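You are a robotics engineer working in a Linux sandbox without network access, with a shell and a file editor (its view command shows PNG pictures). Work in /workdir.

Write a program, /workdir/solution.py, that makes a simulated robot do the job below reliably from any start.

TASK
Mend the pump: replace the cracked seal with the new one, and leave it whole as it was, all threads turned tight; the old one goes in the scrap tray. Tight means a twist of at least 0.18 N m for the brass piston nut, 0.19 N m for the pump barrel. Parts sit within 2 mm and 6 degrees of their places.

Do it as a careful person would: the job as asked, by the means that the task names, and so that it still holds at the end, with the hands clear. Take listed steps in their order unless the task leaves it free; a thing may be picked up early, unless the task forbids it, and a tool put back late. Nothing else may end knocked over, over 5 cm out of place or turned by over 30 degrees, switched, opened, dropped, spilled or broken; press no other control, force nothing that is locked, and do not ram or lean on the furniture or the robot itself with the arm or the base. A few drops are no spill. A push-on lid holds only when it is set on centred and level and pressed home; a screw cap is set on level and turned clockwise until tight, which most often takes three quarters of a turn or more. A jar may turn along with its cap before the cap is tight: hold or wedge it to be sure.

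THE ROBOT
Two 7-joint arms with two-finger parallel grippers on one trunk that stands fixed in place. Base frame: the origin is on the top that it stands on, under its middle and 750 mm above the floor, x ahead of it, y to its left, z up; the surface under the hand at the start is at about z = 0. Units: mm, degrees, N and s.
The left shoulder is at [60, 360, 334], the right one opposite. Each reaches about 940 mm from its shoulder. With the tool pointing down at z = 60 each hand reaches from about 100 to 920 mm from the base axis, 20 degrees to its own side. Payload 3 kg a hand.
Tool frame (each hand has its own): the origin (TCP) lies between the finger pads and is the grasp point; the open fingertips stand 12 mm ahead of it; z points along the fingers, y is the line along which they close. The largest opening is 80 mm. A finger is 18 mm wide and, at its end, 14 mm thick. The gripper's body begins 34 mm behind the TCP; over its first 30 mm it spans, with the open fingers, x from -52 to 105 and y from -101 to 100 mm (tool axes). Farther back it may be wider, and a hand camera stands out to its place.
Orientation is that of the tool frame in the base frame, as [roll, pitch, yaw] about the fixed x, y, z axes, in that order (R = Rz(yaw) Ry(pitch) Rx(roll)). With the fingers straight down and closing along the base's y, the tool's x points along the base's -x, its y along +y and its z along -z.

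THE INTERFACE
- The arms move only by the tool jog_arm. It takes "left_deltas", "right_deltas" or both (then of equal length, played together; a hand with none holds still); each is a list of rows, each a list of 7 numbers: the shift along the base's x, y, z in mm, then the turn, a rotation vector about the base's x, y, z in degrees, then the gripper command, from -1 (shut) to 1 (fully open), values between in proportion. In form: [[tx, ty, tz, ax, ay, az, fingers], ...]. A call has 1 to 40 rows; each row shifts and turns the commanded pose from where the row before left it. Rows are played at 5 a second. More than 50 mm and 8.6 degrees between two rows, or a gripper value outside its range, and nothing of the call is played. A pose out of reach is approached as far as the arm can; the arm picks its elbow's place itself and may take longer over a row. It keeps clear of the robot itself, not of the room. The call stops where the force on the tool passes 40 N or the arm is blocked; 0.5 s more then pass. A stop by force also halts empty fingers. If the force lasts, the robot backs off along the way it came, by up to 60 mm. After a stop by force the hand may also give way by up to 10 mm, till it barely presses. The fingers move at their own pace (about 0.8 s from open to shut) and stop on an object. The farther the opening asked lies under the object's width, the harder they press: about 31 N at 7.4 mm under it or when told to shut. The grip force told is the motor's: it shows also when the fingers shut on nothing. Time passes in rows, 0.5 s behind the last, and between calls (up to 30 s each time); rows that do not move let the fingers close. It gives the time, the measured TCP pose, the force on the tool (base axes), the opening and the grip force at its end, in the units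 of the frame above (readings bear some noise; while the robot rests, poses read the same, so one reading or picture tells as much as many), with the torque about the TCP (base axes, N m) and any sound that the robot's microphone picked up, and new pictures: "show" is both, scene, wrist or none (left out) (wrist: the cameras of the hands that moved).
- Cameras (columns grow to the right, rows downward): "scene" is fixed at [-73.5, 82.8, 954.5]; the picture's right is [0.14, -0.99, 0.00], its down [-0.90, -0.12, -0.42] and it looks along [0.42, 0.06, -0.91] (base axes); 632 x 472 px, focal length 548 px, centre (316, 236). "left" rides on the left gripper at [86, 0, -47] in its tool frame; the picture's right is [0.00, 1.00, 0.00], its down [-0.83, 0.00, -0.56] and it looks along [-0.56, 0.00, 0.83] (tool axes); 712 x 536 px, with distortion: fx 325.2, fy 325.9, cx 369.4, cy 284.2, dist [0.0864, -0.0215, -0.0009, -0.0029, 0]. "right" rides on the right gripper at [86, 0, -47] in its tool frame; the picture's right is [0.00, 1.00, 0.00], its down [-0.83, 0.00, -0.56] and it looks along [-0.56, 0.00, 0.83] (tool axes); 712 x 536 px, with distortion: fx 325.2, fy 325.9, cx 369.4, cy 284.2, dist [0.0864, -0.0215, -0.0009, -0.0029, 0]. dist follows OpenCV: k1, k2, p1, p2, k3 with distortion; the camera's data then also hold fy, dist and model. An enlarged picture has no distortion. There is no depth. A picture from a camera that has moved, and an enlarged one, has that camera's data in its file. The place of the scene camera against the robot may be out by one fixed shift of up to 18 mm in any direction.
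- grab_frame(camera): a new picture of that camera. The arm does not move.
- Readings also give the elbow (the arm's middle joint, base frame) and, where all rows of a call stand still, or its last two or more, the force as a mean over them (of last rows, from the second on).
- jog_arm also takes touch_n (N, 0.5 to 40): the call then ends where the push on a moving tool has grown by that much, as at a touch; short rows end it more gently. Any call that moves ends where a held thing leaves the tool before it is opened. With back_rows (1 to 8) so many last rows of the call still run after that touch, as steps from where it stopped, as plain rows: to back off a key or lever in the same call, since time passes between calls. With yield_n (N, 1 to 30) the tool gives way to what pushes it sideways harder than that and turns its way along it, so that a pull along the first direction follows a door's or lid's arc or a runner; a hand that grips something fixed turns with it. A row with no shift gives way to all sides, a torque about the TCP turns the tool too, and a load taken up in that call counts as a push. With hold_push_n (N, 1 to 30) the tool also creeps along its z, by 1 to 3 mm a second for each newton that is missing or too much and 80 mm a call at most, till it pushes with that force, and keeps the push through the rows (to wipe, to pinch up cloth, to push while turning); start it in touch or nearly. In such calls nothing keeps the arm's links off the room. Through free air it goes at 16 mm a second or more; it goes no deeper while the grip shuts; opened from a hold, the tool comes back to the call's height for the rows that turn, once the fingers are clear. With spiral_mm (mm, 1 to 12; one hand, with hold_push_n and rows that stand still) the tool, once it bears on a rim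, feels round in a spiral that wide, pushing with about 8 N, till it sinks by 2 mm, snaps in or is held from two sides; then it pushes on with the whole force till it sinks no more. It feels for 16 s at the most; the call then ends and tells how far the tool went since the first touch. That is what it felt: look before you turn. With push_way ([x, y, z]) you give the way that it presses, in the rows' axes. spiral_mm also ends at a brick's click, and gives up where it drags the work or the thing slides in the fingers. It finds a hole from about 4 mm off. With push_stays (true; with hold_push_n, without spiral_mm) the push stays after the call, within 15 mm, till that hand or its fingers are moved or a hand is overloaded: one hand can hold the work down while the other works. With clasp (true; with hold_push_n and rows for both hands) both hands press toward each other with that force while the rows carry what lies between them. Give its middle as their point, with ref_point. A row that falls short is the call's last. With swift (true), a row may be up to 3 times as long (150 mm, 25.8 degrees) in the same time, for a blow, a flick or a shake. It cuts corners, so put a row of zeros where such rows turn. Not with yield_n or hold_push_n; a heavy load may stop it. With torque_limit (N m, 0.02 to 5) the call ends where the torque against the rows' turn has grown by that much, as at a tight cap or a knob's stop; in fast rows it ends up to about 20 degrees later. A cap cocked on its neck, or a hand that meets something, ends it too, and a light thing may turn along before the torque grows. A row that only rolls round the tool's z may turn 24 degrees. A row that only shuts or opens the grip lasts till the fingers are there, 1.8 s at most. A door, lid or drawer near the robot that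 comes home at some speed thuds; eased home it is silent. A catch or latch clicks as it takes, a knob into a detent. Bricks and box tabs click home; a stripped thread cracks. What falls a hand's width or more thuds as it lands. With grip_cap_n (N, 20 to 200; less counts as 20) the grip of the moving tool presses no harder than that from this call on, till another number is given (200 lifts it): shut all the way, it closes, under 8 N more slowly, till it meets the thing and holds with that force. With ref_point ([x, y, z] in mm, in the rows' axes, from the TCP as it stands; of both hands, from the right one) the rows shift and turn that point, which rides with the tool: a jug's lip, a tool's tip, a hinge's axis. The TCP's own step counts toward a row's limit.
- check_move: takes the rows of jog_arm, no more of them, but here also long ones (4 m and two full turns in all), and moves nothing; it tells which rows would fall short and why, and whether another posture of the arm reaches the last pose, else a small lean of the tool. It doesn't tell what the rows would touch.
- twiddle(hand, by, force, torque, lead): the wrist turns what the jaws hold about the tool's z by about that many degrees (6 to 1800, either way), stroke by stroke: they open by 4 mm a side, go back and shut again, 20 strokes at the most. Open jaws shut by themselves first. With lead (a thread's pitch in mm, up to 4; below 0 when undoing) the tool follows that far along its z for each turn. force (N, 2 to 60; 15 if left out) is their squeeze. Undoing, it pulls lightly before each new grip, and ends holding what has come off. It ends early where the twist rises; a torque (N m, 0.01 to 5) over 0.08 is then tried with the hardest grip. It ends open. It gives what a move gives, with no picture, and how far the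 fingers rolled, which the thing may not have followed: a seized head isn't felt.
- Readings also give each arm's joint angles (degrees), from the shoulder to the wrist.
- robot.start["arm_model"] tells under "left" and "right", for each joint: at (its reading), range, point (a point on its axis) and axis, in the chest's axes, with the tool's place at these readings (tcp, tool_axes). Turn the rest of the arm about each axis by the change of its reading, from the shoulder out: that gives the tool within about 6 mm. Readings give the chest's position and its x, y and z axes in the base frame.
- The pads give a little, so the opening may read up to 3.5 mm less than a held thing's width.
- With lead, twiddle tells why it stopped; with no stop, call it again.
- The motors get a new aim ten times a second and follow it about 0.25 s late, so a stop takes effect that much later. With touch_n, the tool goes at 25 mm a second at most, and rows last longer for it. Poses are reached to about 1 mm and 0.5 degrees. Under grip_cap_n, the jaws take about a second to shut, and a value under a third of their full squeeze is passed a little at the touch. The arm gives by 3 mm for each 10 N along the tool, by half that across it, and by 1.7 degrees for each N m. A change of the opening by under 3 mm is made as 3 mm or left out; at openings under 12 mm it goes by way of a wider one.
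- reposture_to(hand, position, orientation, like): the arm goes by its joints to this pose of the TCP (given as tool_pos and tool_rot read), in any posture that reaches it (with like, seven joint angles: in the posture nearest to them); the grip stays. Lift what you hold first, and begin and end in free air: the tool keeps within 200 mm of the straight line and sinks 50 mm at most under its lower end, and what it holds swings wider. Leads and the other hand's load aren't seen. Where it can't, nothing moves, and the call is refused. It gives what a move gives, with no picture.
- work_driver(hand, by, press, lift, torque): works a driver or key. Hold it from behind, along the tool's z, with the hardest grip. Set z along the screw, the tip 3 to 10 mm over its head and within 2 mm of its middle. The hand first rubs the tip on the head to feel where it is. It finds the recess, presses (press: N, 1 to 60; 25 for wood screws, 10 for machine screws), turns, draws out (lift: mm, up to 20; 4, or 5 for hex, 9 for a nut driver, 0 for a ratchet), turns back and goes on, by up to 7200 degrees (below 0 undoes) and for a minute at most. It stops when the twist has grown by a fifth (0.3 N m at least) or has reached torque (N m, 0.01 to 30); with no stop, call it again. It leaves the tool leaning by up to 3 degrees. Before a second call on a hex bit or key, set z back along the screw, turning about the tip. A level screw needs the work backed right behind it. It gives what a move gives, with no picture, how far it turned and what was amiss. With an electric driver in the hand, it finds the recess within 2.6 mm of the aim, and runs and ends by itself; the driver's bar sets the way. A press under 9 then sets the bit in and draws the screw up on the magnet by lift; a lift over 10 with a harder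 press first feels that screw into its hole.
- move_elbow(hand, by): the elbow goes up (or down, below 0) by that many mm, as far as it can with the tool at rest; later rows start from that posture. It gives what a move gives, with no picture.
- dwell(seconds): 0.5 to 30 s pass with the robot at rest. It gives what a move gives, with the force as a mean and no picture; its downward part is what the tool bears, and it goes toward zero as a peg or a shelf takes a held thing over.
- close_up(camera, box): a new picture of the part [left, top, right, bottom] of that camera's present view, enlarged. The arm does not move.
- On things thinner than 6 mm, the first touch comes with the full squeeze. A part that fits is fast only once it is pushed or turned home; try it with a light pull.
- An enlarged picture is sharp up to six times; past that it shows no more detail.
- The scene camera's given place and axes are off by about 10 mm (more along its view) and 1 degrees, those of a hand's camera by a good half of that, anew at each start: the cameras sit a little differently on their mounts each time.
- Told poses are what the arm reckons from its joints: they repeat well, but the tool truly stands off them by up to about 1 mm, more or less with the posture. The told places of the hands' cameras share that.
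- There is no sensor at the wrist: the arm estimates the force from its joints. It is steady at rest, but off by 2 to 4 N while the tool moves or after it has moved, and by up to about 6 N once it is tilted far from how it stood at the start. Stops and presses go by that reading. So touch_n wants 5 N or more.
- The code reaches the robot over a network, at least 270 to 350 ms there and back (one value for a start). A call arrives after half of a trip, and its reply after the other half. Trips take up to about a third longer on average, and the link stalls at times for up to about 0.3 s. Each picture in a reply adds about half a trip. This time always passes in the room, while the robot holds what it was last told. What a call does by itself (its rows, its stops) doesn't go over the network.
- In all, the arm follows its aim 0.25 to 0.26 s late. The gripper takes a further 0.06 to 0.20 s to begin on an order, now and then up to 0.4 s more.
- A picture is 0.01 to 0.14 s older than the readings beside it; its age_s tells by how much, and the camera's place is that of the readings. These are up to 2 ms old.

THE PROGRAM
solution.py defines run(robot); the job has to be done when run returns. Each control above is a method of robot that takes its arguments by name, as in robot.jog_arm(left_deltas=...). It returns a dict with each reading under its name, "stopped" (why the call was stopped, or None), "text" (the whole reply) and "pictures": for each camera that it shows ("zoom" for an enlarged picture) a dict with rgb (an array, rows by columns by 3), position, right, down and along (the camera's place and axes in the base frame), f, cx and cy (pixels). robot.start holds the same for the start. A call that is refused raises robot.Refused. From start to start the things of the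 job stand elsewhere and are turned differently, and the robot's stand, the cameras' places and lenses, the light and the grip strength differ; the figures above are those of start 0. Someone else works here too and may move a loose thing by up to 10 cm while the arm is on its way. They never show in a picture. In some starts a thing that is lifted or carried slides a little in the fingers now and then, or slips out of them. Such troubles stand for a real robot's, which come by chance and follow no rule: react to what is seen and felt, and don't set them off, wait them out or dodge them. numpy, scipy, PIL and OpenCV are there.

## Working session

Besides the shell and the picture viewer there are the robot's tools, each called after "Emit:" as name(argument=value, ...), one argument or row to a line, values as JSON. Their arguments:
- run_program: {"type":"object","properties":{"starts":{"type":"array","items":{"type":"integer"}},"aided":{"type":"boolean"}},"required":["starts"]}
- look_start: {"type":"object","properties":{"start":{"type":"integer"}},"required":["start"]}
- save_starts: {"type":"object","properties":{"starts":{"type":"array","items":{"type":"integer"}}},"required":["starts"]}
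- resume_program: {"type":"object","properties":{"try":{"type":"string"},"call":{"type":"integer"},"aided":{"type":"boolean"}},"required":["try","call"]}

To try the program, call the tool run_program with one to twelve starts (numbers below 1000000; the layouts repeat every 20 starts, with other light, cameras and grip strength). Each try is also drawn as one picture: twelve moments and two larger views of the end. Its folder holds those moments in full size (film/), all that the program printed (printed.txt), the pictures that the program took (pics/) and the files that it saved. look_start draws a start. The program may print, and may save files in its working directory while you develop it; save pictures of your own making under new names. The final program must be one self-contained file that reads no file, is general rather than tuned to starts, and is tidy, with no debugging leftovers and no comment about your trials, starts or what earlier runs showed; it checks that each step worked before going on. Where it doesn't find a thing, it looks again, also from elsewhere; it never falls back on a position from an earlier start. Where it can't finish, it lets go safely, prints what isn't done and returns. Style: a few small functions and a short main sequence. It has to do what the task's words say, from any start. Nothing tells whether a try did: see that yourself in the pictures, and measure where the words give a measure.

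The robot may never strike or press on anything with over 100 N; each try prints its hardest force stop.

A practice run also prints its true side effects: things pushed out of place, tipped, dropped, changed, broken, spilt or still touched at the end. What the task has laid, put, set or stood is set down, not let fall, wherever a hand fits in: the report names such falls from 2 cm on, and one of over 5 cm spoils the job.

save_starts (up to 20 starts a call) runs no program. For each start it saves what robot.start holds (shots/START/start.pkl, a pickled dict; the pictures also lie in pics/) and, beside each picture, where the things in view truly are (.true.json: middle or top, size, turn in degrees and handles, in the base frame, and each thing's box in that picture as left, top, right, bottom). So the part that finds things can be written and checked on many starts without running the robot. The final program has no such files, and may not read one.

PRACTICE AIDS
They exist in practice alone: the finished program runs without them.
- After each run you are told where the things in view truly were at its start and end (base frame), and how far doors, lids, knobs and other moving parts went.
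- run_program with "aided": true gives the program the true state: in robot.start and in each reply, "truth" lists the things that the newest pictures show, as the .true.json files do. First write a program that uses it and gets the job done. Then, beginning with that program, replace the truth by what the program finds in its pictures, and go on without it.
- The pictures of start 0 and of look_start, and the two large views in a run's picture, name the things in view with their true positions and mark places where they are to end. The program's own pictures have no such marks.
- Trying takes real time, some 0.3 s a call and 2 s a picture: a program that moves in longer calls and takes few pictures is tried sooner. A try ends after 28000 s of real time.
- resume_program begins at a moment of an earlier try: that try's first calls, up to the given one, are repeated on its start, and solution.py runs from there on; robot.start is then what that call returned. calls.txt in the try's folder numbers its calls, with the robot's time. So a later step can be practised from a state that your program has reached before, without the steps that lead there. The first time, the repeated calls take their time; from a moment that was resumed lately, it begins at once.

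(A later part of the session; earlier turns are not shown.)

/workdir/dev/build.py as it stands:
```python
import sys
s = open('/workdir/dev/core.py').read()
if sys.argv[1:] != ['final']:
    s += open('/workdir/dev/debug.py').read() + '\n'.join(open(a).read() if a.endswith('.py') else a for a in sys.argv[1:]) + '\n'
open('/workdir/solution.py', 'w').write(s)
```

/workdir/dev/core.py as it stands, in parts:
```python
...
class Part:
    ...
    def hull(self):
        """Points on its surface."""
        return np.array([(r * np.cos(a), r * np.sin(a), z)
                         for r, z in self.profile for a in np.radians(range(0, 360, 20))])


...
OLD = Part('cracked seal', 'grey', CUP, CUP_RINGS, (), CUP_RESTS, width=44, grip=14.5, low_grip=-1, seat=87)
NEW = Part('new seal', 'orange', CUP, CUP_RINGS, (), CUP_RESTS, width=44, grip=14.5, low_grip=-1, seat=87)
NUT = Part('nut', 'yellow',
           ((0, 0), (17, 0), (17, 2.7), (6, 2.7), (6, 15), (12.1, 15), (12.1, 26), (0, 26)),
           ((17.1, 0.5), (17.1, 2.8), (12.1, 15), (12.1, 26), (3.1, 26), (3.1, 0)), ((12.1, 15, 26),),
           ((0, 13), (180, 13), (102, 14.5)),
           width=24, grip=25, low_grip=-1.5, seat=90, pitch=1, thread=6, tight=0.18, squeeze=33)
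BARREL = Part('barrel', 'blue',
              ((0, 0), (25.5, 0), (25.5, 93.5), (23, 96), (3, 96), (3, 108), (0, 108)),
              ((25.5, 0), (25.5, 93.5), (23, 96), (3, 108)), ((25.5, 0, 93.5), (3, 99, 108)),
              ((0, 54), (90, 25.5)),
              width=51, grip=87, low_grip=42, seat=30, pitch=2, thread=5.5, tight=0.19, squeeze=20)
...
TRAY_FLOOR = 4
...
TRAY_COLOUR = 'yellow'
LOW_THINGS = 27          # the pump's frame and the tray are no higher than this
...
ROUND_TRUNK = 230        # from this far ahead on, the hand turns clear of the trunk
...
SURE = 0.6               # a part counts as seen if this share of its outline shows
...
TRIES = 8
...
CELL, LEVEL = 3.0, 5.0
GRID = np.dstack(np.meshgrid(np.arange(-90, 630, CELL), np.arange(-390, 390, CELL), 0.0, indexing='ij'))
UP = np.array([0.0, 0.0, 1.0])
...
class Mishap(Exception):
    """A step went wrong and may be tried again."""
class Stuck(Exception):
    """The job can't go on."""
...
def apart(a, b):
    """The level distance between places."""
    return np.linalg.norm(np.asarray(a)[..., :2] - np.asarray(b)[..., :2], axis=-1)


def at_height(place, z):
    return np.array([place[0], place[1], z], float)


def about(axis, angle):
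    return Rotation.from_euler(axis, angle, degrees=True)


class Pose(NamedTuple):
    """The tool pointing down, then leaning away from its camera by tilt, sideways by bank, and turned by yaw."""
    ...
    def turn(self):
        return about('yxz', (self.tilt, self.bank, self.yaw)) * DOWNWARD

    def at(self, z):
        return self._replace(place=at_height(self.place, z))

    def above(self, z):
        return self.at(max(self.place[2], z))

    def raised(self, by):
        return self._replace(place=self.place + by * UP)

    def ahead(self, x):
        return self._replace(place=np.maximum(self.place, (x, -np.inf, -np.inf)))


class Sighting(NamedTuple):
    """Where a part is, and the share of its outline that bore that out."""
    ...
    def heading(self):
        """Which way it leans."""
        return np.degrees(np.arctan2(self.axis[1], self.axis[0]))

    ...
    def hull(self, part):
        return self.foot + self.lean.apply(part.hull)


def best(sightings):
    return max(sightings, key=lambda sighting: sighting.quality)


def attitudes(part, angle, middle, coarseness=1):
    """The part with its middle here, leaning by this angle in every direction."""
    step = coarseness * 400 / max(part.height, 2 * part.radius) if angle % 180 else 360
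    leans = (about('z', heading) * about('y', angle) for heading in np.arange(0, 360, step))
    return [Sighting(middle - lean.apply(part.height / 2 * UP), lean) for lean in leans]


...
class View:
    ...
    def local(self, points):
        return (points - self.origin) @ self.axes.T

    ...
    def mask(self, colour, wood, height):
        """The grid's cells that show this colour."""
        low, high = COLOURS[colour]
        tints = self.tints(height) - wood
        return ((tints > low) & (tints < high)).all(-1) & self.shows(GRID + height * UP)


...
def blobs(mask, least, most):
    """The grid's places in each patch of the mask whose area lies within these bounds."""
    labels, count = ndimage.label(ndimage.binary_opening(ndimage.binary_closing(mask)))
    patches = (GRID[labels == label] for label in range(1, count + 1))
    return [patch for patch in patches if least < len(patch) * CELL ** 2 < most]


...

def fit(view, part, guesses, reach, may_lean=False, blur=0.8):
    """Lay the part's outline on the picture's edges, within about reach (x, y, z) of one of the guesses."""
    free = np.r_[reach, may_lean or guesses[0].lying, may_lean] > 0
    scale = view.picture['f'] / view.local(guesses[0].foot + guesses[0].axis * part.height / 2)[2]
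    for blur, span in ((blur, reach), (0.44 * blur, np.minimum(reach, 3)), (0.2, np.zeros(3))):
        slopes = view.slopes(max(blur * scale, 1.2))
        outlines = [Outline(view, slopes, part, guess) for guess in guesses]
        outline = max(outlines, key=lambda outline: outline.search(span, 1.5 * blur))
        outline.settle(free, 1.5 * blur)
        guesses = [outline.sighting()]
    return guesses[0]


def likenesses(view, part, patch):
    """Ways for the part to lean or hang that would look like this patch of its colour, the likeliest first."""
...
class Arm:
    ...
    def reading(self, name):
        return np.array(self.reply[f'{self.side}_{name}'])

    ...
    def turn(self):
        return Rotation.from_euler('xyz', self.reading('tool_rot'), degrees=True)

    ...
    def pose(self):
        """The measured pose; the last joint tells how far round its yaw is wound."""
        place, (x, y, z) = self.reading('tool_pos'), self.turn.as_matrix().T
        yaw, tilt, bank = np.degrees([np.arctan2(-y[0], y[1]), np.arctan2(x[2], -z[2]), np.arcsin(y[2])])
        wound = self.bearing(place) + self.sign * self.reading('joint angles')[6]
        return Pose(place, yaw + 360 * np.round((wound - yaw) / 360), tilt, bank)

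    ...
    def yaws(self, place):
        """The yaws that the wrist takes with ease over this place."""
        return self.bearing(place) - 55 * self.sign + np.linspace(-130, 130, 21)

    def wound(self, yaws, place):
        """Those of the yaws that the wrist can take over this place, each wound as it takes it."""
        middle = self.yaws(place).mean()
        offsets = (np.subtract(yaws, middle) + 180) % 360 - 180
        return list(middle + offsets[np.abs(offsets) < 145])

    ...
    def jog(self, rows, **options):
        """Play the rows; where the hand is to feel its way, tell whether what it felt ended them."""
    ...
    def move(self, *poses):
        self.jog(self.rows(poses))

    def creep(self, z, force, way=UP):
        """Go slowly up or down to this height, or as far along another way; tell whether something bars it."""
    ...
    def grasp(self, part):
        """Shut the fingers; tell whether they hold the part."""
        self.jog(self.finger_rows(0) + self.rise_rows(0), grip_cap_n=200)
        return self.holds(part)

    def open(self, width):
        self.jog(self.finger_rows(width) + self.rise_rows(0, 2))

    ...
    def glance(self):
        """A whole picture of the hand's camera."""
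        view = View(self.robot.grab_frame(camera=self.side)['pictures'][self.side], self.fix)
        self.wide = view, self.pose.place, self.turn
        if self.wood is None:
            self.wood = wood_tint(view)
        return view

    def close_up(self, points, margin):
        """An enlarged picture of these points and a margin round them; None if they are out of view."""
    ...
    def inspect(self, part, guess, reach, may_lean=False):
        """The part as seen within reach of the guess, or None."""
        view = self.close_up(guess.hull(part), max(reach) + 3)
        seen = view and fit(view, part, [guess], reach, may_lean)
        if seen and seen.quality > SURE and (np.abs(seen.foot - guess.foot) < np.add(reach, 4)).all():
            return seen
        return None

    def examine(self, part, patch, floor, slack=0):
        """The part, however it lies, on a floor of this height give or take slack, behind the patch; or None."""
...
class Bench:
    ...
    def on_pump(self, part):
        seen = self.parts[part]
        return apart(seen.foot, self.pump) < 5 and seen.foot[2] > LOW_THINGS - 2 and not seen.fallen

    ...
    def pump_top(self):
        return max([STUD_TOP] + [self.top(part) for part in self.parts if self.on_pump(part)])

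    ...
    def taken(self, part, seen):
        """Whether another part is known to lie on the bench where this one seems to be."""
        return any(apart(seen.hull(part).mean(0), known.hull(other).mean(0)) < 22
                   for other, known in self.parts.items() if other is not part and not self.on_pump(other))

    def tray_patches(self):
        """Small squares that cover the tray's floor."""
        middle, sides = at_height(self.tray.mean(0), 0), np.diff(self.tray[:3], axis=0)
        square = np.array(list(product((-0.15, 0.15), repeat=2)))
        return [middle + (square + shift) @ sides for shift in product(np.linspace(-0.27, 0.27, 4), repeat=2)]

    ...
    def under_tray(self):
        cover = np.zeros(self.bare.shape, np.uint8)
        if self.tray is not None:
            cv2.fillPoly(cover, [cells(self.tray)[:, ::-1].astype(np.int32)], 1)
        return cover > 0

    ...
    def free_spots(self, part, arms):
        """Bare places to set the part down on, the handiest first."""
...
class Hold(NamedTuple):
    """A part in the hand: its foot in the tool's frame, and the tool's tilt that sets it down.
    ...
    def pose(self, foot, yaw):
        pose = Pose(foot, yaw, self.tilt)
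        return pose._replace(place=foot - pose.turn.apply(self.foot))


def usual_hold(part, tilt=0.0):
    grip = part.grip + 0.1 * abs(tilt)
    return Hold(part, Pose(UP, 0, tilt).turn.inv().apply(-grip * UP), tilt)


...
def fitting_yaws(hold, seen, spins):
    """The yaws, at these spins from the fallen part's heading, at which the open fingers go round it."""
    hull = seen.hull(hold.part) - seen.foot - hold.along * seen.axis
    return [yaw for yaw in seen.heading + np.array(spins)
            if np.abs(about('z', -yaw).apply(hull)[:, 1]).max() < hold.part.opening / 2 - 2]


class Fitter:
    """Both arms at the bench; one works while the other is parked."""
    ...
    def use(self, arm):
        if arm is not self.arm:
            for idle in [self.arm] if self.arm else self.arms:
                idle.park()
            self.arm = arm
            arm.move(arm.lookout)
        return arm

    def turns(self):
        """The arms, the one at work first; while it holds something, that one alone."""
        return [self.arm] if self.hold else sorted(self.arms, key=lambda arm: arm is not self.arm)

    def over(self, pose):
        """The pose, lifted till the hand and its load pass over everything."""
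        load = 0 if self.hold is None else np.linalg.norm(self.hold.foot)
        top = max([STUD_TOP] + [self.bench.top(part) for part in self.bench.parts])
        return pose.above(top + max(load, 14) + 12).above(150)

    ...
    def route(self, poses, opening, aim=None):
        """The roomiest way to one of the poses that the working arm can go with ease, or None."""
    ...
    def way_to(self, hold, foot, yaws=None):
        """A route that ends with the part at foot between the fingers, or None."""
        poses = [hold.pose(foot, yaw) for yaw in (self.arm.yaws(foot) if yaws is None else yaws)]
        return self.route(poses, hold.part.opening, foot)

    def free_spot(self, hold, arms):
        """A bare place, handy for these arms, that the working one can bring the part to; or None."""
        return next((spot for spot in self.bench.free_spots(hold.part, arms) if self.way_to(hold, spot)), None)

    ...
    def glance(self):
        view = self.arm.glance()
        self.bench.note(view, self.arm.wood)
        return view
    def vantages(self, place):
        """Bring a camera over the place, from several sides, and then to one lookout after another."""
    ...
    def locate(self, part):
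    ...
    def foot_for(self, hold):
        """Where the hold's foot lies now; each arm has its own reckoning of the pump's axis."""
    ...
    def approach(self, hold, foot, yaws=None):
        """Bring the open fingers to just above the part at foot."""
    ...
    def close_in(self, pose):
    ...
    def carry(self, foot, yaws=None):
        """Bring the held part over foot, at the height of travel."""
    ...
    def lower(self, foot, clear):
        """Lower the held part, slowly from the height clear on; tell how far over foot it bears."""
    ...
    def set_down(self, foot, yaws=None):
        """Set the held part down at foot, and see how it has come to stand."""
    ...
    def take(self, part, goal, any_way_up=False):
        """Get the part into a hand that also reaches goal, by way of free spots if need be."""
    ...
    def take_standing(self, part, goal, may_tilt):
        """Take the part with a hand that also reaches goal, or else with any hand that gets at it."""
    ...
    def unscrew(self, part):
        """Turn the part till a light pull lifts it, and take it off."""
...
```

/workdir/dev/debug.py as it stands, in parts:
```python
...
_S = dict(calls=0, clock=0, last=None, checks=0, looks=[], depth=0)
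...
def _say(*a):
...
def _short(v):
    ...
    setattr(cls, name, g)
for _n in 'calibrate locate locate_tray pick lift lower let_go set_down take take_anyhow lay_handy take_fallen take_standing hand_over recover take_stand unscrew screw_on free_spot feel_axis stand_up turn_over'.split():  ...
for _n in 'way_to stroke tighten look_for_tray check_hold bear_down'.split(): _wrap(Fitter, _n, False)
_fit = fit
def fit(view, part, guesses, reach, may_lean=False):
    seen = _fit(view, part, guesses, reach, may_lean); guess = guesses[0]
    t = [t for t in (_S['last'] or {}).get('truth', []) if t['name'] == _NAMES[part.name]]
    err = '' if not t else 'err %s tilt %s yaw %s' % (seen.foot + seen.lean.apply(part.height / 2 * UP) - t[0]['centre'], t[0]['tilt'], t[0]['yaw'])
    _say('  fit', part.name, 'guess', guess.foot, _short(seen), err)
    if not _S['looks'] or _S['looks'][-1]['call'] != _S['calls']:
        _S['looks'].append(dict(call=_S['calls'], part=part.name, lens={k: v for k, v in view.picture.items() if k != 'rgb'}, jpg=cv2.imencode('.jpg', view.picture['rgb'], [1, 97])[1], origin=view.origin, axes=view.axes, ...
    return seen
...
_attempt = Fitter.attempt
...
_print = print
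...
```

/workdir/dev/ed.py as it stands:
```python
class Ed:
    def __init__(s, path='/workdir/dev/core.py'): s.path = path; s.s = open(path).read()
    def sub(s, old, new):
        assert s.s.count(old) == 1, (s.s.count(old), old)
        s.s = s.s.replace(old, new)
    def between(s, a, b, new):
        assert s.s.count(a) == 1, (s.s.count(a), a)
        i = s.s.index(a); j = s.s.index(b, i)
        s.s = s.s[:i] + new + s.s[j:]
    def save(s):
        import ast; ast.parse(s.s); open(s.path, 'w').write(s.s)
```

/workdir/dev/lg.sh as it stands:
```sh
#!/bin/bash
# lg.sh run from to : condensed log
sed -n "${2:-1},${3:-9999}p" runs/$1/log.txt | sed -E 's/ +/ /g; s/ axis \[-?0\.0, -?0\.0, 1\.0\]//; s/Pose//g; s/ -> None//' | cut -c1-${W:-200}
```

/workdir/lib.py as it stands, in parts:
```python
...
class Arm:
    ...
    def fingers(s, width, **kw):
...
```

```bash
cd /workdir && cat > tmp/e2.py <<'EOF'
import sys; sys.path.insert(0,'dev')
from ed import Ed
e=Ed()
# --- search
e.sub('''    guesses = [max(attitudes(part, angle, middle, 2), key=overlap)
               for angle, middle in product(range(15, 180, 15), middles)]
''','''    angles = range(15, min(max(part.rests)[0] + 20, 180), 15)
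    guesses = [max(attitudes(part, angle, middle, 2), key=overlap) for angle, middle in product(angles, middles)]
''')
e.sub('''        return seen if seen.quality > SURE else None


# ---------------------------------------------------------------- the bench
''','''        return seen if seen.quality > SURE else None

    def puzzle_out(self, part, patch):
        """The part, leaning on something or hanging from it, behind the patch; or None."""
        guesses = likenesses(self.wide[0], part, patch)[:14]
        view = self.close_up(guesses[0].hull(part), 15)
        seen = view and best(fit(view, part, [guess], (9, 9, 12), True, 2.0) for guess in guesses)
        return seen if seen and seen.quality > 0.85 and seen.bottom(part) > -5 else None


# ---------------------------------------------------------------- the bench
''')
e.sub('''        return self.foot + self.lean.apply(part.hull)

''','''        return self.foot + self.lean.apply(part.hull)

    def bottom(self, part):
        return self.hull(part)[:, 2].min()

''')
e.sub('''    def sightings(self, part):
''','''    def sightings(self, part, thorough):
''')
e.sub('''        patches = blobs(self.glance().mask(part.colour, arm.wood, part.height / 2), 0.2 * area, 5 * area)
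        patches.sort(key=lambda patch: apart(patch.mean(0), arm.pose.place))
        heights, tray = bench.heights(), bench.under_tray()
''','''        mask = self.glance().mask(part.colour, arm.wood, part.height / 2)
        heights, tray = bench.heights(), bench.under_tray()
        if part.colour == TRAY_COLOUR:
            mask &= ~ndimage.binary_dilation(tray, iterations=3)
        patches = sorted(blobs(mask, 0.2 * area, 5 * area), key=lambda patch: apart(patch.mean(0), arm.pose.place))
''')
e.sub('''            yield from (arm.examine(part, patch, TRAY_FLOOR) for patch in bench.tray_patches())

    def look_for(self, part):
        """Look for the part from where the hand is; tell whether it was seen."""
        seen = next((seen for seen in self.sightings(part) if seen and not self.bench.taken(part, seen)), None)
''','''            yield from (arm.examine(part, patch, TRAY_FLOOR) for patch in bench.tray_patches())
        if thorough:
            yield from (arm.puzzle_out(part, patch) for patch, cell in patches[:3])

    def look_for(self, part, thorough=False):
        """Look for the part from where the hand is; tell whether it was seen."""
        sightings = self.sightings(part, thorough)
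        seen = next((seen for seen in sightings if seen and not self.bench.taken(part, seen)), None)
''')
e.sub('''        if not any(self.look_for(part) for _ in self.vantages(last.foot)):
''','''        if not any(self.look_for(part, count > 1) for count, _ in enumerate(self.vantages(last.foot))):
''')
# --- tray
e.sub('''        for patch in blobs(self.glance().mask(TRAY_COLOUR, self.arm.wood, 13), 7000, 20000):
''','''        mask = self.glance().mask(TRAY_COLOUR, self.arm.wood, 13)
        for part, seen in self.bench.parts.items():
            mask &= apart(GRID, seen.hull(part).mean(0)) > part.radius + 9
        for patch in blobs(mask, 7000, 20000):
''')
e.sub('''        if self.lower(foot, foot[2] + 6) > 8 and self.hold.upright:
''','''        if self.lower(foot, LOW_THINGS) > 8 and self.hold.upright:
''')
# --- posture
e.sub('''ELBOW_OUT = (35, -70, -42, 145, -40, 97, -78)   # the joints of a parked arm
''','''ELBOW_UP = (35, -52, 0, 152, 0, 80, -55)        # the joints of an arm at its lookout
ELBOW_OUT = (35, -70, -42, 145, -40, 97, -78)   # the joints of a parked arm
''')
e.between('''    def park(self):''','''    def glance(self):
        """A whole''','''    @property
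    def twisted(self):
        """Whether its elbow or wrist has swung far round."""
        return np.abs(self.reading('joint angles')[[2, 4]]).max() > 70

    def retire(self, pose, joints):
        """Up, out from the trunk and to the pose, and there into the posture nearest to these joints."""
        up = self.pose.above(170)
        out = up.ahead(ROUND_TRUNK)
        with suppress(Mishap):
            self.move(up, out, out.ahead(300).at(400)._replace(tilt=0), pose)
        if self.pose.place[2] < 160:
            raise Mishap('the hand does not get clear')
        with suppress(self.robot.Refused):
            self.reply = self.robot.reposture_to(hand=self.side, position=pose.place.tolist(), like=list(joints),
                                                 orientation=pose.turn.as_euler('xyz', degrees=True).tolist())

    def go_home(self):
        self.retire(self.lookout, ELBOW_UP)

    def park(self):
        """Out to its own side, with the elbow swung outward, where it is in nobody's way."""
        self.retire(self.lookout._replace(place=np.array([330.0, 520 * self.sign, 400])), ELBOW_OUT)

''')
e.between('''    def use(self, arm):''','''    def turns(self):''','''    def use(self, arm):
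        """Make this the working arm, in an easy posture."""
        if arm is not self.arm:
            for idle in [self.arm] if self.arm else self.arms:
                idle.park()
        if arm is not self.arm or arm.twisted:
            self.arm = arm
            arm.go_home()
        return arm

''')
e.sub('''        arm.move(arm.pose.at(250), arm.lookout)
        self.glance()''','''        arm.go_home()
        self.glance()''')
e.sub('''        self.arm.move(self.arm.lookout)

    def recover''','''        self.arm.go_home()

    def recover''')
e.sub('''            arm.creep(self.over(arm.pose).place[2], 20)
''','''            arm.creep(self.over(arm.pose).place[2], 20)
        self.use(arm)
''')
# --- lost parts
e.sub('''STUD_TOP = 103
''','''PARTS = (OLD, NEW, NUT, BARREL)
STUD_TOP = 103
''')
e.sub('''        return self.parts[part].hull(part)[:, 2].max()
''','''        """How high the part stands; a lost one may be hanging on the pump."""
        return self.parts[part].hull(part)[:, 2].max() if part in self.parts else STUD_TOP + part.height
''')
e.sub('''        load = 0 if self.hold is None else np.linalg.norm(self.hold.foot)
        top = max([STUD_TOP] + [self.bench.top(part) for part in self.bench.parts])
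''','''        held, load = (self.hold.part, np.linalg.norm(self.hold.foot)) if self.hold else (None, 0)
        top = max([STUD_TOP] + [self.bench.top(part) for part in PARTS if part is not held])
''')
e.sub('''                poses = [Pose(spot, yaw) for yaw in arm.yaws(spot)[1::3]]
''','''                poses = [self.over(Pose(spot, yaw)) for yaw in arm.yaws(spot)[1::3]]
''')
e.save()
EOF
python3 tmp/e2.py; grep -n "hull(part)\[:, 2\].min\|hull(hold.part)\[:, 2\].min" dev/core.py
```

```text
185:        return self.hull(part)[:, 2].min()
739:    grip = (seen.foot + along * seen.axis)[2] - seen.hull(part)[:, 2].min()
918:        return at_height(seen.foot + hold.along * seen.axis, seen.hull(hold.part)[:, 2].min())
```

```bash
cd /workdir && cat > tmp/e3.py <<'EOF'
import sys; sys.path.insert(0,'dev')
from ed import Ed
e=Ed()
e.sub('''    grip = (seen.foot + along * seen.axis)[2] - seen.hull(part)[:, 2].min()
''','''    grip = (seen.foot + along * seen.axis)[2] - seen.bottom(part)
''')
e.sub('''seen.hull(hold.part)[:, 2].min())''','''seen.bottom(hold.part))''')
e.sub('''    @property
    def lying(self):
''','''    @property
    def leaning(self):
        return 12 < self.angle < 65

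    @property
    def lying(self):
''')
e.sub('''    def ahead(self, x):
        return self._replace(place=np.maximum(self.place, (x, -np.inf, -np.inf)))
''','''    def ahead(self, x):
        return self._replace(place=np.maximum(self.place, (x, -np.inf, -np.inf)))

    def like(self, other):
        return np.abs(np.hstack(self) - np.hstack(other)).max() < 6
''')
# daring
e.sub('''        self.parts = {}      # part: Sighting
''','''        self.parts = {}      # part: Sighting
        self.daring = 0      # how far over the frame's edge the fingers may feel their way down
''')
e.sub('''        low = (~self.bare | tray) & ~ndimage.binary_erosion(tray, iterations=2)
''','''        frame = CELL * ndimage.distance_transform_edt(~self.bare) > self.daring
        low = (frame | tray) & ~ndimage.binary_erosion(tray, iterations=2)
''')
e.sub('''        for count in range(TRIES):
            try:
                if count:
''','''        self.balked = []
        for count in range(TRIES):
            self.bench.daring = count ** 2
            try:
                if count:
''')
e.sub('TRIES = 8','TRIES = 12')
e.sub('''        self.arm = self.main = self.hold = None
''','''        self.arm = self.main = self.hold = None
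        self.balked = []     # the poses in which the hand failed to pick something up
''')
e.sub('''        poses = [hold.pose(foot, yaw) for yaw in (self.arm.yaws(foot) if yaws is None else yaws)]
        return self.route(poses, hold.part.opening, foot)
''','''        poses = [hold.pose(foot, yaw) for yaw in (self.arm.yaws(foot) if yaws is None else yaws)]
        return self.route([pose for pose in poses if not any(map(pose.like, self.balked))], hold.part.opening, foot)
''')
e.between('''    def close_in(self, pose):''','''    def carry(self''','''    def close_in(self, pose, short=4.5):
        """Lower the open fingers to the pose, or to no more than this short of it."""
        self.arm.move(pose.raised(38))
        self.arm.creep(pose.place[2], 10)
        if apart(self.arm.pose.place, pose.place) > 4.5 or self.arm.pose.place[2] > pose.place[2] + short:
            raise Mishap('the fingers did not get round the part')

    def pick(self, hold, yaws=None):
        """Take the part, with a last look from just above it; give the hold that would stand it upright."""
        arm, part = self.arm, hold.part
        yaw = self.approach(hold, self.foot_for(hold), yaws).yaw
        seen = arm.inspect(part, self.bench.parts[part], (7, 7, 6 * hold.upright))
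        if seen is None:
            raise Mishap(f'the {part.name} is not where it was')
        self.bench.parts[part] = seen
        self.balked.append(hold.pose(self.foot_for(hold), yaw))
        self.close_in(self.balked[-1], 14 if seen.lying else 4.5)
        pose = arm.pose
        self.lift(hold)
        self.balked.pop()
        return upright_hold(part, seen, pose)

    def lift(self, hold):
        """Shut the fingers on the part and lift it clear; a leaning one is drawn out along its axis."""
        arm, part = self.arm, hold.part
        if not arm.grasp(part):
            raise Mishap(f'the fingers missed the {part.name}')
        seen = self.bench.parts.pop(part)
        self.hold, way = hold, seen.axis if seen.leaning else UP
        by = self.bench.pump_top() - seen.bottom(part) + 6 if apart(seen.foot, self.bench.pump) < 40 else 12
        if arm.creep(way @ arm.pose.place + max(by, 12), 18, way):
            arm.open(part.opening)
            raise Mishap(f'the {part.name} is caught')

    def check_hold(self):
        """See how the part really sits between the fingers."""
        arm, (part, foot, tilt, *_) = self.arm, self.hold
        place, turn = arm.pose.place, arm.turn
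        swings = (turn * about('y', swing) for swing in sorted(range(-24, 25, 6), key=abs))
        guesses = [Sighting(place + swung.apply(foot), swung * Pose(UP, 0, tilt).turn.inv()) for swung in swings]
        view, seen = arm.close_up(guesses[0].hull(part), 15), guesses[0]
        for guess in guesses:
            if seen.quality < 0.72:
                seen = best([seen, fit(view, part, [guess], (6, 6, 9), True)])
        if seen.quality < SURE:
            self.hold = self.hold._replace(upright=False)
            raise Mishap(f'the {part.name} is not held as it was')
        hold = upright_hold(part, seen, arm.pose)
        self.hold = hold if abs(hold.tilt - tilt) > 2.5 else hold._replace(tilt=tilt)

''')
e.sub('''def fallen_hold(''','''def upright_hold(part, seen, pose):
    """The hold of a tool in this pose on the part, with the tilt that stands it on its foot."""
    foot, axis = pose.turn.inv().apply([seen.foot - pose.place, seen.axis])
    return Hold(part, foot * (1, 0, 1), np.degrees(np.arctan2(axis[0], -axis[2])))


def fallen_hold(''')
e.save()
EOF
python3 tmp/e3.py; grep -n "def take(self" dev/core.py
```

```text
1038:    def take(self, part, goal, any_way_up=False):
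```

```bash
cd /workdir && cat > tmp/e4.py <<'EOF'
import sys; sys.path.insert(0,'dev')
from ed import Ed
e=Ed()
e.sub('''        self.balked.append(hold.pose(self.foot_for(hold), yaw))
        self.close_in(self.balked[-1], 14 if seen.lying else 4.5)
        pose = arm.pose
        self.lift(hold)
''','''        foot = self.foot_for(hold)
        self.balked.append(hold.pose(foot, yaw))
        self.close_in(self.balked[-1], 14 if seen.lying else 4.5)
        pose = arm.pose
        self.lift(hold._replace(foot=pose.local(foot)))
''')
e.sub('''    def like(self, other):''','''    def local(self, place):
        """The place in the tool's frame, once the fingers have drawn it to their middle."""
        return self.turn.inv().apply(place - self.place) * (1, 0, 1)

    def like(self, other):''')
e.sub('''    foot, axis = pose.turn.inv().apply([seen.foot - pose.place, seen.axis])
    return Hold(part, foot * (1, 0, 1), np.degrees(np.arctan2(axis[0], -axis[2])))
''','''    x, _, z = pose.turn.inv().apply(seen.axis)
    return Hold(part, pose.local(seen.foot), np.degrees(np.arctan2(x, -z)))
''')
e.between('''    def take_standing(self''','''        giver, part = self.arm''','''    def take_standing(self, part, goal, may_tilt):
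        """Take the part with a hand that also reaches goal, or else with any hand that gets at it."""
        self.use(self.main)
        slight, steep = (-10, 10), (20, 35, 45)
        for tilts, goals in (((0,), [goal]), (steep * may_tilt + slight, [goal]), ((0,), []), (steep + slight, [])):
            for arm, tilt in product(self.turns(), tilts):
                hold = usual_hold(part, tilt)
                self.use(arm)
                if all(self.way_to(hold, foot) for foot in [self.foot_for(hold), *goals]):
                    return self.pick(hold)
        raise Mishap(f'neither arm reaches the {part.name}')

    def take_fallen(self, part, alongs, grips):
        """Take the part where it lies by the first grip, a tilt and some spins, that has room; or give None."""
        seen = self.bench.parts[part]
        for arm, along, (tilt, spins) in product(self.turns(), alongs, grips):
            hold = fallen_hold(part, seen, along, tilt)
            yaws = self.use(arm).wound(fitting_yaws(hold, seen, spins), seen.foot)
            if way := self.way_to(hold, self.foot_for(hold), yaws):
                return self.pick(hold, [way[-1].yaw])
        return None

    def take_anyhow(self, part):
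        """Take the fallen part, squarely if it can be; give the hand's spin from its heading."""
        seen = self.bench.parts[part]
        alongs = [part.grip - 5] if seen.angle < 85 else part.height * np.array([0.5, 0.3, 0.7])
        for spins in (np.add.outer(range(0, 360, 90), (-12, 0, 12)).ravel(), range(0, 360, 15)):
            if self.take_fallen(part, alongs, [(tilt, spins) for tilt in (0, 25, 45, -20)]):
                return self.arm.pose.yaw - seen.heading
        raise Mishap(f'neither arm gets at the {part.name}')

    def lay_handy(self, spin):
        """Lay the held part down with room for this hand to take it again, turned back by spin."""
        arm, hold = self.arm, self.hold
        for spot in self.bench.free_spots(hold.part, [arm]):
            headings = [yaw for yaw in arm.yaws(spot) if arm.wound([yaw + spin], spot)]
            again = self.way_to(hold._replace(tilt=0), spot, headings)
            if again and self.way_to(hold, spot, yaws := arm.wound([again[-1].yaw + spin], spot)):
                return self.set_down(spot, yaws)
        return None

    def take_leaning(self, part):
        """Take the part by its top, so that it can be set on its foot; tell whether there was room for that."""
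        angle = self.bench.parts[part].angle
        grips = [(slant + side * angle, [90 - 90 * side]) for slant, side in product((0, 20, 40), (1, -1))]
        self.hold = self.take_fallen(part, [part.grip + 2], [grip for grip in grips if -25 < grip[0] < 50])
        return bool(self.hold)

    def stand_up(self, part):
        """Take the fallen part near its foot and turn it upright; tell whether there was room for that."""
        seen = self.bench.parts[part]
        grips = [(0, range(0, 360, 15))] if seen.angle > 168 else []
        grips += [(tilt, [0]) for tilt in (0, -20, 12) if seen.angle - tilt > 85]
        hold = self.take_fallen(part, [part.low_grip], grips)
        if hold and seen.lying and part.height < part.radius:
            self.hold = self.hold._replace(tilt=self.hold.tilt - 24)   # set down aslant, it tips onto its foot
        elif hold:
            self.hand_over(hold.foot, -hold.tilt % 360)
        return bool(hold)

    def hand_over(self, foot, angle):
        """Let the other hand take the held part by its top; it sits in the tool at foot, askew by angle."""
''')
e.sub('''            if not self.bench.parts[part].fallen:
                self.take_standing(part, goal, any_way_up)
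            elif any_way_up:
                self.take_anyhow(part)
            elif not self.stand_up(part):
''','''            seen = self.bench.parts[part]
            if not seen.fallen:
                self.take_standing(part, goal, any_way_up)
            elif any_way_up:
                self.take_anyhow(part)
            elif not (self.take_leaning if seen.leaning else self.stand_up)(part):
''')
e.sub('''        self.use(self.main)
        if not self.hold:
            self.locate(part)
            if not self.bench.on_pump(part):
                return
            self.unscrew(part)
        self.set_down(''','''        if not self.hold:
            self.locate(part)
            if self.bench.on_pump(part):
                self.unscrew(part)
        self.take(part, at_height(self.bench.pump, part.seat))
        self.set_down(''')
e.save()
EOF
python3 tmp/e4.py; awk 'length>120' dev/core.py; python3 -c "
import sys; sys.path.insert(0,'dev'); import core"; sed -n 1,5p runs/035_start122/printed.txt; grep -h "left the tool" runs/0{17,18,30,35}_*/log.txt | grep "::" | cut -c1-140
```

```text
Once more: the arm fell short
Once more: the new seal is not where it was
Gave up: neither arm gets at the barrel. Not done: screw on the barrel
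clock 1099, calls 728, checks 343, step 7
 895.6 #1171         :: stopped in row 1 (left hand): the held thing left the tool;  [ 391.8 -221.6   27.6] [0.2 0.3 3.3] [0.04, -0.02, 0.03
1486.6 #1967      :: stopped in row 14 (right hand): the held thing left the tool [ 326.8 -150.5  300.3] [-1.1 -1.1  0.8] [0.2, 0.0, 0.04] [
 415.7 #268     :: stopped in row 4 (left hand): the held thing left the tool;  [ 166.9 -123.   149.4] [-0.3 -0.9 -0.4] [-0.03, -0.18, 0.13]
 573.8 #327     :: stopped in row 5 (right hand): the held thing left the tool; [279.3 102.3 214.6] [-1.2 -0.2  0. ] [-0.43, -0.4, -0.12] [ 
 453.4 #272     :: stopped in row 5 (right hand): the held thing left the tool; [395.6 -69.8 149.6] [-0.1 -1.9 -1.1] [0.22, 0.08, -0.05] [ 3
 608.9 #759      :: stopped in row 5 (right hand): the held thing left the tool; [329.   -5.5 150.2] [ 0.4  0.3 -0.7] [-0.1, 0.07, 0.1] [  9
 172.7 #109      :: stopped in row 4 (right hand): the held thing left the tool; [201.9  -6.1 211.4] [-0.2  0.  -0.8] [-0.08, 0.05, -0.03] [
```

```bash
cd /workdir && cat > tmp/hook_drop.py <<'EOF'
DROPS = {1: 1, 2: 1, 3: 1, 4: 2, 5: 1, 6: 2}
_carry = Fitter.carry
def _carry_drop(self, foot, yaws=None):
    """practice only: let go of the part somewhere along the carry, to rehearse picking it up again"""
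    rng = _S.setdefault('rng', np.random.default_rng(int(abs(self.arms[0].fix[0]) * 1e5)))
    n = _S['step']
    if DROPS.get(n, 0) > 0 and self.hold.upright and (way := self.way_to(self.hold, foot, yaws)):
        DROPS[n] -= 1
        arm = self.arm
        rows = np.array(arm.rows(way[:-1]))
        far = np.flatnonzero(np.hypot(rows[:, 0], rows[:, 1]) > 1)
        k = int(rng.choice(far)) - 1 if len(far) else 0
        arm.fingers = min((self.hold.part.width + 22) / 40 - 1, 1)
        rows[max(k, 0):, 6] = arm.fingers
        with suppress(Mishap): arm.jog(rows[:k + 4])
        _say('DROP', self.hold.part.name, 'at', arm.pose.place)
        raise Mishap('dropped ' + self.hold.part.name)
    return _carry(self, foot, yaws)
Fitter.carry = _carry_drop
Fitter.screw_on = lambda *a: None
EOF
sed -i "s/take_anyhow lay_handy/take_anyhow take_leaning lay_handy/" dev/debug.py
python3 - <<'EOF'
s=open('/workdir/dev/debug.py').read()
s=s.replace("def fit(view, part, guesses, reach, may_lean=False):\n    seen = _fit(view, part, guesses, reach, may_lean); guess = guesses[0]","def fit(view, part, guesses, reach, may_lean=False, blur=0.8):\n    seen = _fit(view, part, guesses, reach, may_lean, blur); guess = guesses[0]")
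s=s.replace("_say('  fit', part.name, 'guess'","_say('  fit' + '*' * (blur > 1), part.name, 'guess'")
open('/workdir/dev/debug.py','w').write(s)
EOF
python3 dev/build.py tmp/hook_drop.py
```

```text
(no output)
```

Emit:
run_program(
  starts=[141,152],
  aided=true,
)

```text
start 141: the program ran to its end; ended at 1188 s after 609 calls; force stops 0; side effects: none; picture: runs/036_start141/film.png
truly, at the start (base frame, mm): new seal middle [257.0, 28.0, 7.0], turned -112.0 degrees; pump barrel middle [355.0, 110.0, 84.0], turned -90.0 degrees; scrap tray top [380.0, -99.0, 4.0], turned -96.0 degrees; pump leaflet middle [563.0, 35.0, 133.0], turned -90.0 degrees; scrap tray middle [380.0, -99.0, 13.0], turned -96.0 degrees
truly, at the end (base frame, mm): new seal middle [287.0, 182.0, 7.0], turned -84.0 degrees; brass piston nut middle [282.0, -60.0, 13.0], turned 57.0 degrees; pump barrel middle [249.0, 210.0, 54.0], turned 107.0 degrees; cracked seal middle [385.0, -95.0, 11.0], turned 173.0 degrees; scrap tray top [380.0, -99.0, 4.0], turned -96.0 degrees; red thumb lever middle [340.0, -422.0, 8.0], turned -76.0 degrees; cream gear wheel middle [425.0, -485.0, 5.0], turned -90.0 degrees; bell leaflet middle [639.0, -620.0, 133.0], turned -90.0 degrees
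Once more: dropped barrel
Once more: dropped nut
Once more: dropped cracked seal
Once more: dropped new seal
Once more: dropped new seal
Once more: neither arm reaches the new seal
Once more: neither arm reaches the new seal
Once more: neither arm reaches the new seal
Once more: neither arm reaches the new seal
Once more: neither arm reaches the new seal
Once more: neither arm reaches the new seal
Once more: neither arm reaches the new seal
Once more: neither arm reaches the new seal
Once more: neither arm reaches the new seal
Once more: neither arm reaches the new seal
Gave up: it failed time and again. Not done: put on the new seal; screw on the nut; screw on the barrel
clock 1188, calls 609, checks 129, step 5

start 152: the program ran to its end; ended at 720 s after 326 calls; force stops 0; side effects: none; picture: runs/036_start152/film.png
truly, at the start (base frame, mm): pump barrel middle [155.0, 110.0, 84.0], turned -90.0 degrees; scrap tray top [199.0, -47.0, 4.0], turned -105.0 degrees; pump leaflet middle [427.0, 189.0, 133.0], turned -95.0 degrees
truly, at the end (base frame, mm): new seal middle [90.0, 42.0, 7.0], turned -62.0 degrees; brass piston nut middle [155.0, 110.0, 103.0], turned -90.0 degrees; pump barrel middle [290.0, 88.0, 26.0], turned -171.0 degrees; cracked seal middle [155.0, 110.0, 94.0], turned -90.0 degrees; scrap tray top [199.0, -47.0, 4.0], turned -105.0 degrees; bell leaflet middle [439.0, -620.0, 133.0], turned -90.0 degrees; cream gear wheel middle [225.0, -485.0, 5.0], turned -90.0 degrees
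Once more: dropped barrel
Once more: neither arm gets at the barrel
Once more: neither arm gets at the barrel
Once more: neither arm gets at the barrel
Once more: neither arm gets at the barrel
Once more: neither arm gets at the barrel
Once more: neither arm gets at the barrel
Once more: neither arm gets at the barrel
Once more: neither arm gets at the barrel
Once more: neither arm gets at the barrel
Once more: neither arm gets at the barrel
Once more: neither arm gets at the barrel
Gave up: it failed time and again. Not done: take off the barrel; take off the nut; lay the cracked seal in the tray; put on the new seal; screw on the nut; screw on the barrel
clock 720, calls 326, checks 59, step 2
```

```bash
cd /workdir; for r in 036_start141 036_start152; do echo == $r; W=210 dev/lg.sh $r | grep -A3 "DROP" | grep -v "recover\|PRINT" ; done; W=210 dev/lg.sh 036_start152 | grep -v "fit .*q0.[0-5]" | sed -n '/DROP/,$p' | head -30;  W=210 dev/lg.sh 036_start141 | grep -v "fit .*q0.[0-5]" | grep -B12 -m1 "neither"
```

```text
== 036_start141
 201.3 #117 DROP barrel at [249.3 210.7 209.6]
 206.7 #120 locate (barrel)
--
 353.4 #206 DROP nut at [295.9 -28.4 149.6]
 357.4 #209 locate (nut)
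--
 500.0 #286 DROP cracked seal at [368.1 12.2 150. ]
 504.1 #289 locate (cracked seal)
--
 570.9 #340 DROP new seal at [354.7 109.8 149.9]
 574.9 #343 locate (new seal)
--
 649.1 #378 DROP new seal at [327.2 149.3 257.4]
 653.0 #381 locate (new seal)
== 036_start152
 210.0 #119 DROP barrel at [312.6 -97.8 209.7]
 226.8 #124 reposture [ 35 -52 0 152 0 80 -55] [289.9, -200.0, 399.8] 
 210.0 #119 DROP barrel at [312.6 -97.8 209.7]
 210.0 #119 PRINT Once more: dropped barrel
 210.0 #119 recover ()
 226.8 #124 reposture [ 35 -52 0 152 0 80 -55] [289.9, -200.0, 399.8] 
 226.8 #124 locate (barrel)
 229.4 #129 fit barrel guess [239.5 85.5 25.5] Seen([301.8 35.1 25.5] axis [-0.15, 0.99, 0.0] q0.98) err [ 3.6 0.5 -0.5] tilt 90 yaw -171.0
 229.4 #129 fit barrel guess [285.3 141.9 25.5] Seen([287.6 127.3 25.5] axis [0.15, -0.99, -0.0] q0.79) err [ 5.8 -14. -0.5] tilt 90 yaw -171.0
 229.4 #129 take (barrel [154.8 110.5 30. ])
 229.4 #129 stand_up (barrel)
 229.4 #129 take_fallen (barrel (42) ((0 (0)) (-20 (0))))
 229.4 #129 way_to (Hold(barrel [ 0. 0. 25.5] 0.0 F) [295.4 76.6 -0. ] (98.79)) | at ([ 339. -166.1 237.4] 90 -0) w 79.8 0.1 q [ 35 -29 0 163 0 46 -55] F [ 0.2 -0.5 -0.2]
 229.4 #129 way_to (Hold(barrel [ 8.7 0. 24. ] -20.0 F) [295.4 76.6 -0. ] (98.79)) | at ([ 339. -166.1 237.4] 90 -0) w 79.8 0.1 q [ 35 -29 0 163 0 46 -55] F [ 0.2 -0.5 -0.2]
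 239.1 #131 reposture [ 33 -68 -42 145 -38 95 -79] [329.7, -520.0, 399.8] 
 239.1 #131 parked right [ 329.7 -520. 399.8] [ 33 -68 -42 145 -38 95 -79] [-136. -553.9 509.1]
 243.7 #133 reposture [ 35 -52 0 152 0 80 -55] [289.6, 199.9, 400.4] 
 243.7 #133 way_to (Hold(barrel [ 0. 0. 25.5] 0.0 F) [295.4 76.6 -0. ] ()) | at ([289.6 199.9 400.4] -90 0) w 80.0 0.0 q [ 35 -52 0 152 0 80 -55] F [ 2.6 0.4 -0.1]
 243.7 #133 way_to (Hold(barrel [ 8.7 0. 24. ] -20.0 F) [295.4 76.6 -0. ] ()) | at ([289.6 199.9 400.4] -90 0) w 80.0 0.0 q [ 35 -52 0 152 0 80 -55] F [ 2.6 0.4 -0.1]
 243.7 #133 stand_up -> False | at ([289.6 199.9 400.4] -90 0) w 80.0 0.0 q [ 35 -52 0 152 0 80 -55] F [ 2.6 0.4 -0.1]
 243.7 #133 take_anyhow (barrel)
 243.7 #133 take_fallen (barrel [54. 32.4 75.6] ((0 ..) (25 ..) (45 ..) (-20 ..)))
 243.7 #133 way_to (Hold(barrel [ 0. 0. 25.5] 0.0 F) [293.6 88.5 -0. ] (-81.21)) | at ([289.6 199.9 400.4] -90 0) w 80.0 0.0 q [ 35 -52 0 152 0 80 -55] F [ 2.6 0.4 -0.1]
 243.7 #133 way_to (Hold(barrel [-10.8 0. 23.1] 25.0 F) [293.6 88.5 -0. ] (-81.21)) | at ([289.6 199.9 400.4] -90 0) w 80.0 0.0 q [ 35 -52 0 152 0 80 -55] F [ 2.6 0.4 -0.1]
 243.7 #133 way_to (Hold(barrel [-18. 0. 18.] 45.0 F) [293.6 88.5 -0. ] (-81.21)) | at ([289.6 199.9 400.4] -90 0) w 80.0 0.0 q [ 35 -52 0 152 0 80 -55] F [ 2.6 0.4 -0.1]
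 243.7 #133 way_to (Hold(barrel [ 8.7 0. 24. ] -20.0 F) [293.6 88.5 -0. ] (-81.21)) | at ([289.6 199.9 400.4] -90 0) w 80.0 0.0 q [ 35 -52 0 152 0 80 -55] F [ 2.6 0.4 -0.1]
 243.7 #133 way_to (Hold(barrel [ 0. 0. 25.5] 0.0 F) [296.9 67.1 -0. ] (-81.21)) | at ([289.6 199.9 400.4] -90 0) w 80.0 0.0 q [ 35 -52 0 152 0 80 -55] F [ 2.6 0.4 -0.1]
 243.7 #133 way_to (Hold(barrel [-10.8 0. 23.1] 25.0 F) [296.9 67.1 -0. ] (-81.21)) | at ([289.6 199.9 400.4] -90 0) w 80.0 0.0 q [ 35 -52 0 152 0 80 -55] F [ 2.6 0.4 -0.1]
 243.7 #133 way_to (Hold(barrel [-18. 0. 18.] 45.0 F) [296.9 67.1 -0. ] (-81.21)) | at ([289.6 199.9 400.4] -90 0) w 80.0 0.0 q [ 35 -52 0 152 0 80 -55] F [ 2.6 0.4 -0.1]
 243.7 #133 way_to (Hold(barrel [ 8.7 0. 24. ] -20.0 F) [296.9 67.1 -0. ] (-81.21)) | at ([289.6 199.9 400.4] -90 0) w 80.0 0.0 q [ 35 -52 0 152 0 80 -55] F [ 2.6 0.4 -0.1]
 243.7 #133 way_to (Hold(barrel [ 0. 0. 25.5] 0.0 F) [290.3 109.8 -0. ] (-81.21)) | at ([289.6 199.9 400.4] -90 0) w 80.0 0.0 q [ 35 -52 0 152 0 80 -55] F [ 2.6 0.4 -0.1]
 243.7 #133 way_to (Hold(barrel [-10.8 0. 23.1] 25.0 F) [290.3 109.8 -0. ] (-81.21)) | at ([289.6 199.9 400.4] -90 0) w 80.0 0.0 q [ 35 -52 0 152 0 80 -55] F [ 2.6 0.4 -0.1]
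 698.4 #402 way_to (Hold(new seal [-10.3 0. 14.7] 35.0) [287.5 181.8 0. ]) | at ([289.3 200.5 400.1] -90 0) w 79.8 0.1 q [ 35 -53 0 152 0 80 -55] F [ 0.6 -0.2 0.1]
 698.4 #402 way_to (Hold(new seal [-13.4 0. 13.4] 45.0) [287.5 181.8 0. ]) | at ([289.3 200.5 400.1] -90 0) w 79.8 0.1 q [ 35 -53 0 152 0 80 -55] F [ 0.6 -0.2 0.1]
 698.4 #402 way_to (Hold(new seal [ 2.7 0. 15.3] -10.0) [287.5 181.8 0. ]) | at ([289.3 200.5 400.1] -90 0) w 79.8 0.1 q [ 35 -53 0 152 0 80 -55] F [ 0.6 -0.2 0.1]
 698.4 #402 way_to (Hold(new seal [-2.7 0. 15.3] 10.0) [287.5 181.8 0. ]) | at ([289.3 200.5 400.1] -90 0) w 79.8 0.1 q [ 35 -53 0 152 0 80 -55] F [ 0.6 -0.2 0.1]
 704.0 #404 reposture [ 33 -68 -42 145 -39 95 -80] [330.1, 520.4, 400.1] 
 704.0 #404 parked left [330.1 520.4 400.1] [ 33 -68 -42 145 -39 95 -80] [-135.8 554.1 508. ]
 708.5 #406 reposture [ 35 -52 0 152 0 80 -55] [290.3, -200.0, 400.3] 
 708.5 #406 way_to (Hold(new seal [-5.6 0. 15.5] 20.0) [287.5 181.8 0. ]) | at ([ 290.3 -200. 400.3] 90 -0) w 58.6 0.0 q [ 35 -52 0 152 0 80 -55] F [ 0.2 -2.1 -0.2]
 708.5 #406 way_to (Hold(new seal [-10.3 0. 14.7] 35.0) [287.5 181.8 0. ]) | at ([ 290.3 -200. 400.3] 90 -0) w 58.6 0.0 q [ 35 -52 0 152 0 80 -55] F [ 0.2 -2.1 -0.2]
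 708.5 #406 way_to (Hold(new seal [-13.4 0. 13.4] 45.0) [287.5 181.8 0. ]) | at ([ 290.3 -200. 400.3] 90 -0) w 58.6 0.0 q [ 35 -52 0 152 0 80 -55] F [ 0.2 -2.1 -0.2]
 708.5 #406 way_to (Hold(new seal [ 2.7 0. 15.3] -10.0) [287.5 181.8 0. ]) | at ([ 290.3 -200. 400.3] 90 -0) w 58.6 0.0 q [ 35 -52 0 152 0 80 -55] F [ 0.2 -2.1 -0.2]
 708.5 #406 way_to (Hold(new seal [-2.7 0. 15.3] 10.0) [287.5 181.8 0. ]) | at ([ 290.3 -200. 400.3] 90 -0) w 58.6 0.0 q [ 35 -52 0 152 0 80 -55] F [ 0.2 -2.1 -0.2]
 708.5 #406 PRINT Once more: neither arm reaches the new seal
```

```bash
cd /workdir && ls -l --time-style=full-iso runs/036_start141/{log.txt,state0.pkl} runs/036_start152/{log.txt,state0.pkl} | awk '{print $7,$9}'; python3 - <<'EOF'
import cv2, glob, numpy as np
ims=[]
for r in ('036_start141','036_start152'):
    fs=sorted(f for f in glob.glob(f'runs/{r}/pics/*.png') if 'zoom' not in f and 'scene' not in f)
    ims.append(cv2.imread(fs[-1]))
cv2.imwrite('tmp/two.png',np.hstack(ims))
EOF
```

```text
13:47:46.516707437 runs/036_start141/log.txt
13:02:51.168828483 runs/036_start141/state0.pkl
13:28:04.397555275 runs/036_start152/log.txt
13:02:52.792130526 runs/036_start152/state0.pkl
```

View /workdir/tmp/two.png

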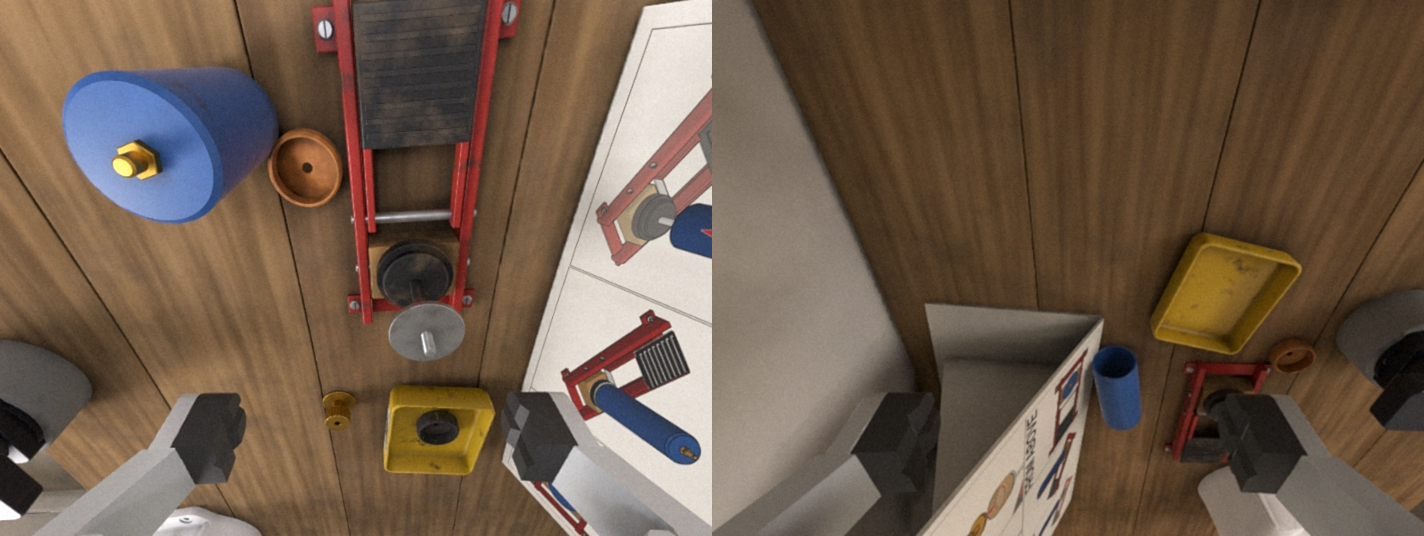

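```bash
cd /workdir && cat > tmp/e5.py <<'EOF'
import sys; sys.path.insert(0,'dev')
from ed import Ed
e=Ed()
e.sub('''    def move(self, *poses):
        self.jog(self.rows(poses))
''','''    def move(self, *poses):
        """Go through the poses; gently, with something in the hand."""
        self.jog(self.rows(poses, 16 if self.fingers < -0.9 else 45))
''')
e.save()
EOF
python3 tmp/e5.py
sed -i 's/rows = np.array(arm.rows(way\[:-1\]))/rows = np.array(arm.rows(way[:-1], 16))/' tmp/hook_drop.py
cat > tmp/hook_barrel.py <<'EOF'
TRIES = 4
DROPS = {}
def _cycle(f, out):
    if not f.hold: f.locate(BARREL)
    t = [t for t in _S['last'].get('truth', []) if t['name'] == 'pump barrel']
    if t and _S.pop('dropped', None): _print('landed', t[0]['centre'], t[0]['tilt'], t[0]['yaw'])
    f.take(BARREL, at_height(f.bench.pump, 30))
    f.carry(at_height(f.arm.pump, 35))
    DROPS[2] = 1; _S['dropped'] = 1
    with suppress(Mishap): f.carry(f.free_spot(f.hold, [f.main]))
    f.recover()
def HOOK(f, n):
    if n == 2:
        for k in range(6):
            _attempt(f, _cycle, f, k)
        f.locate(BARREL); _print('landed', _short(f.bench.parts[BARREL]))
        raise Stuck('enough')
Fitter.feel_axis = lambda f: f.use(f.main)
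EOF
python3 dev/build.py tmp/hook_drop.py tmp/hook_barrel.py
```

```text
(no output)
```

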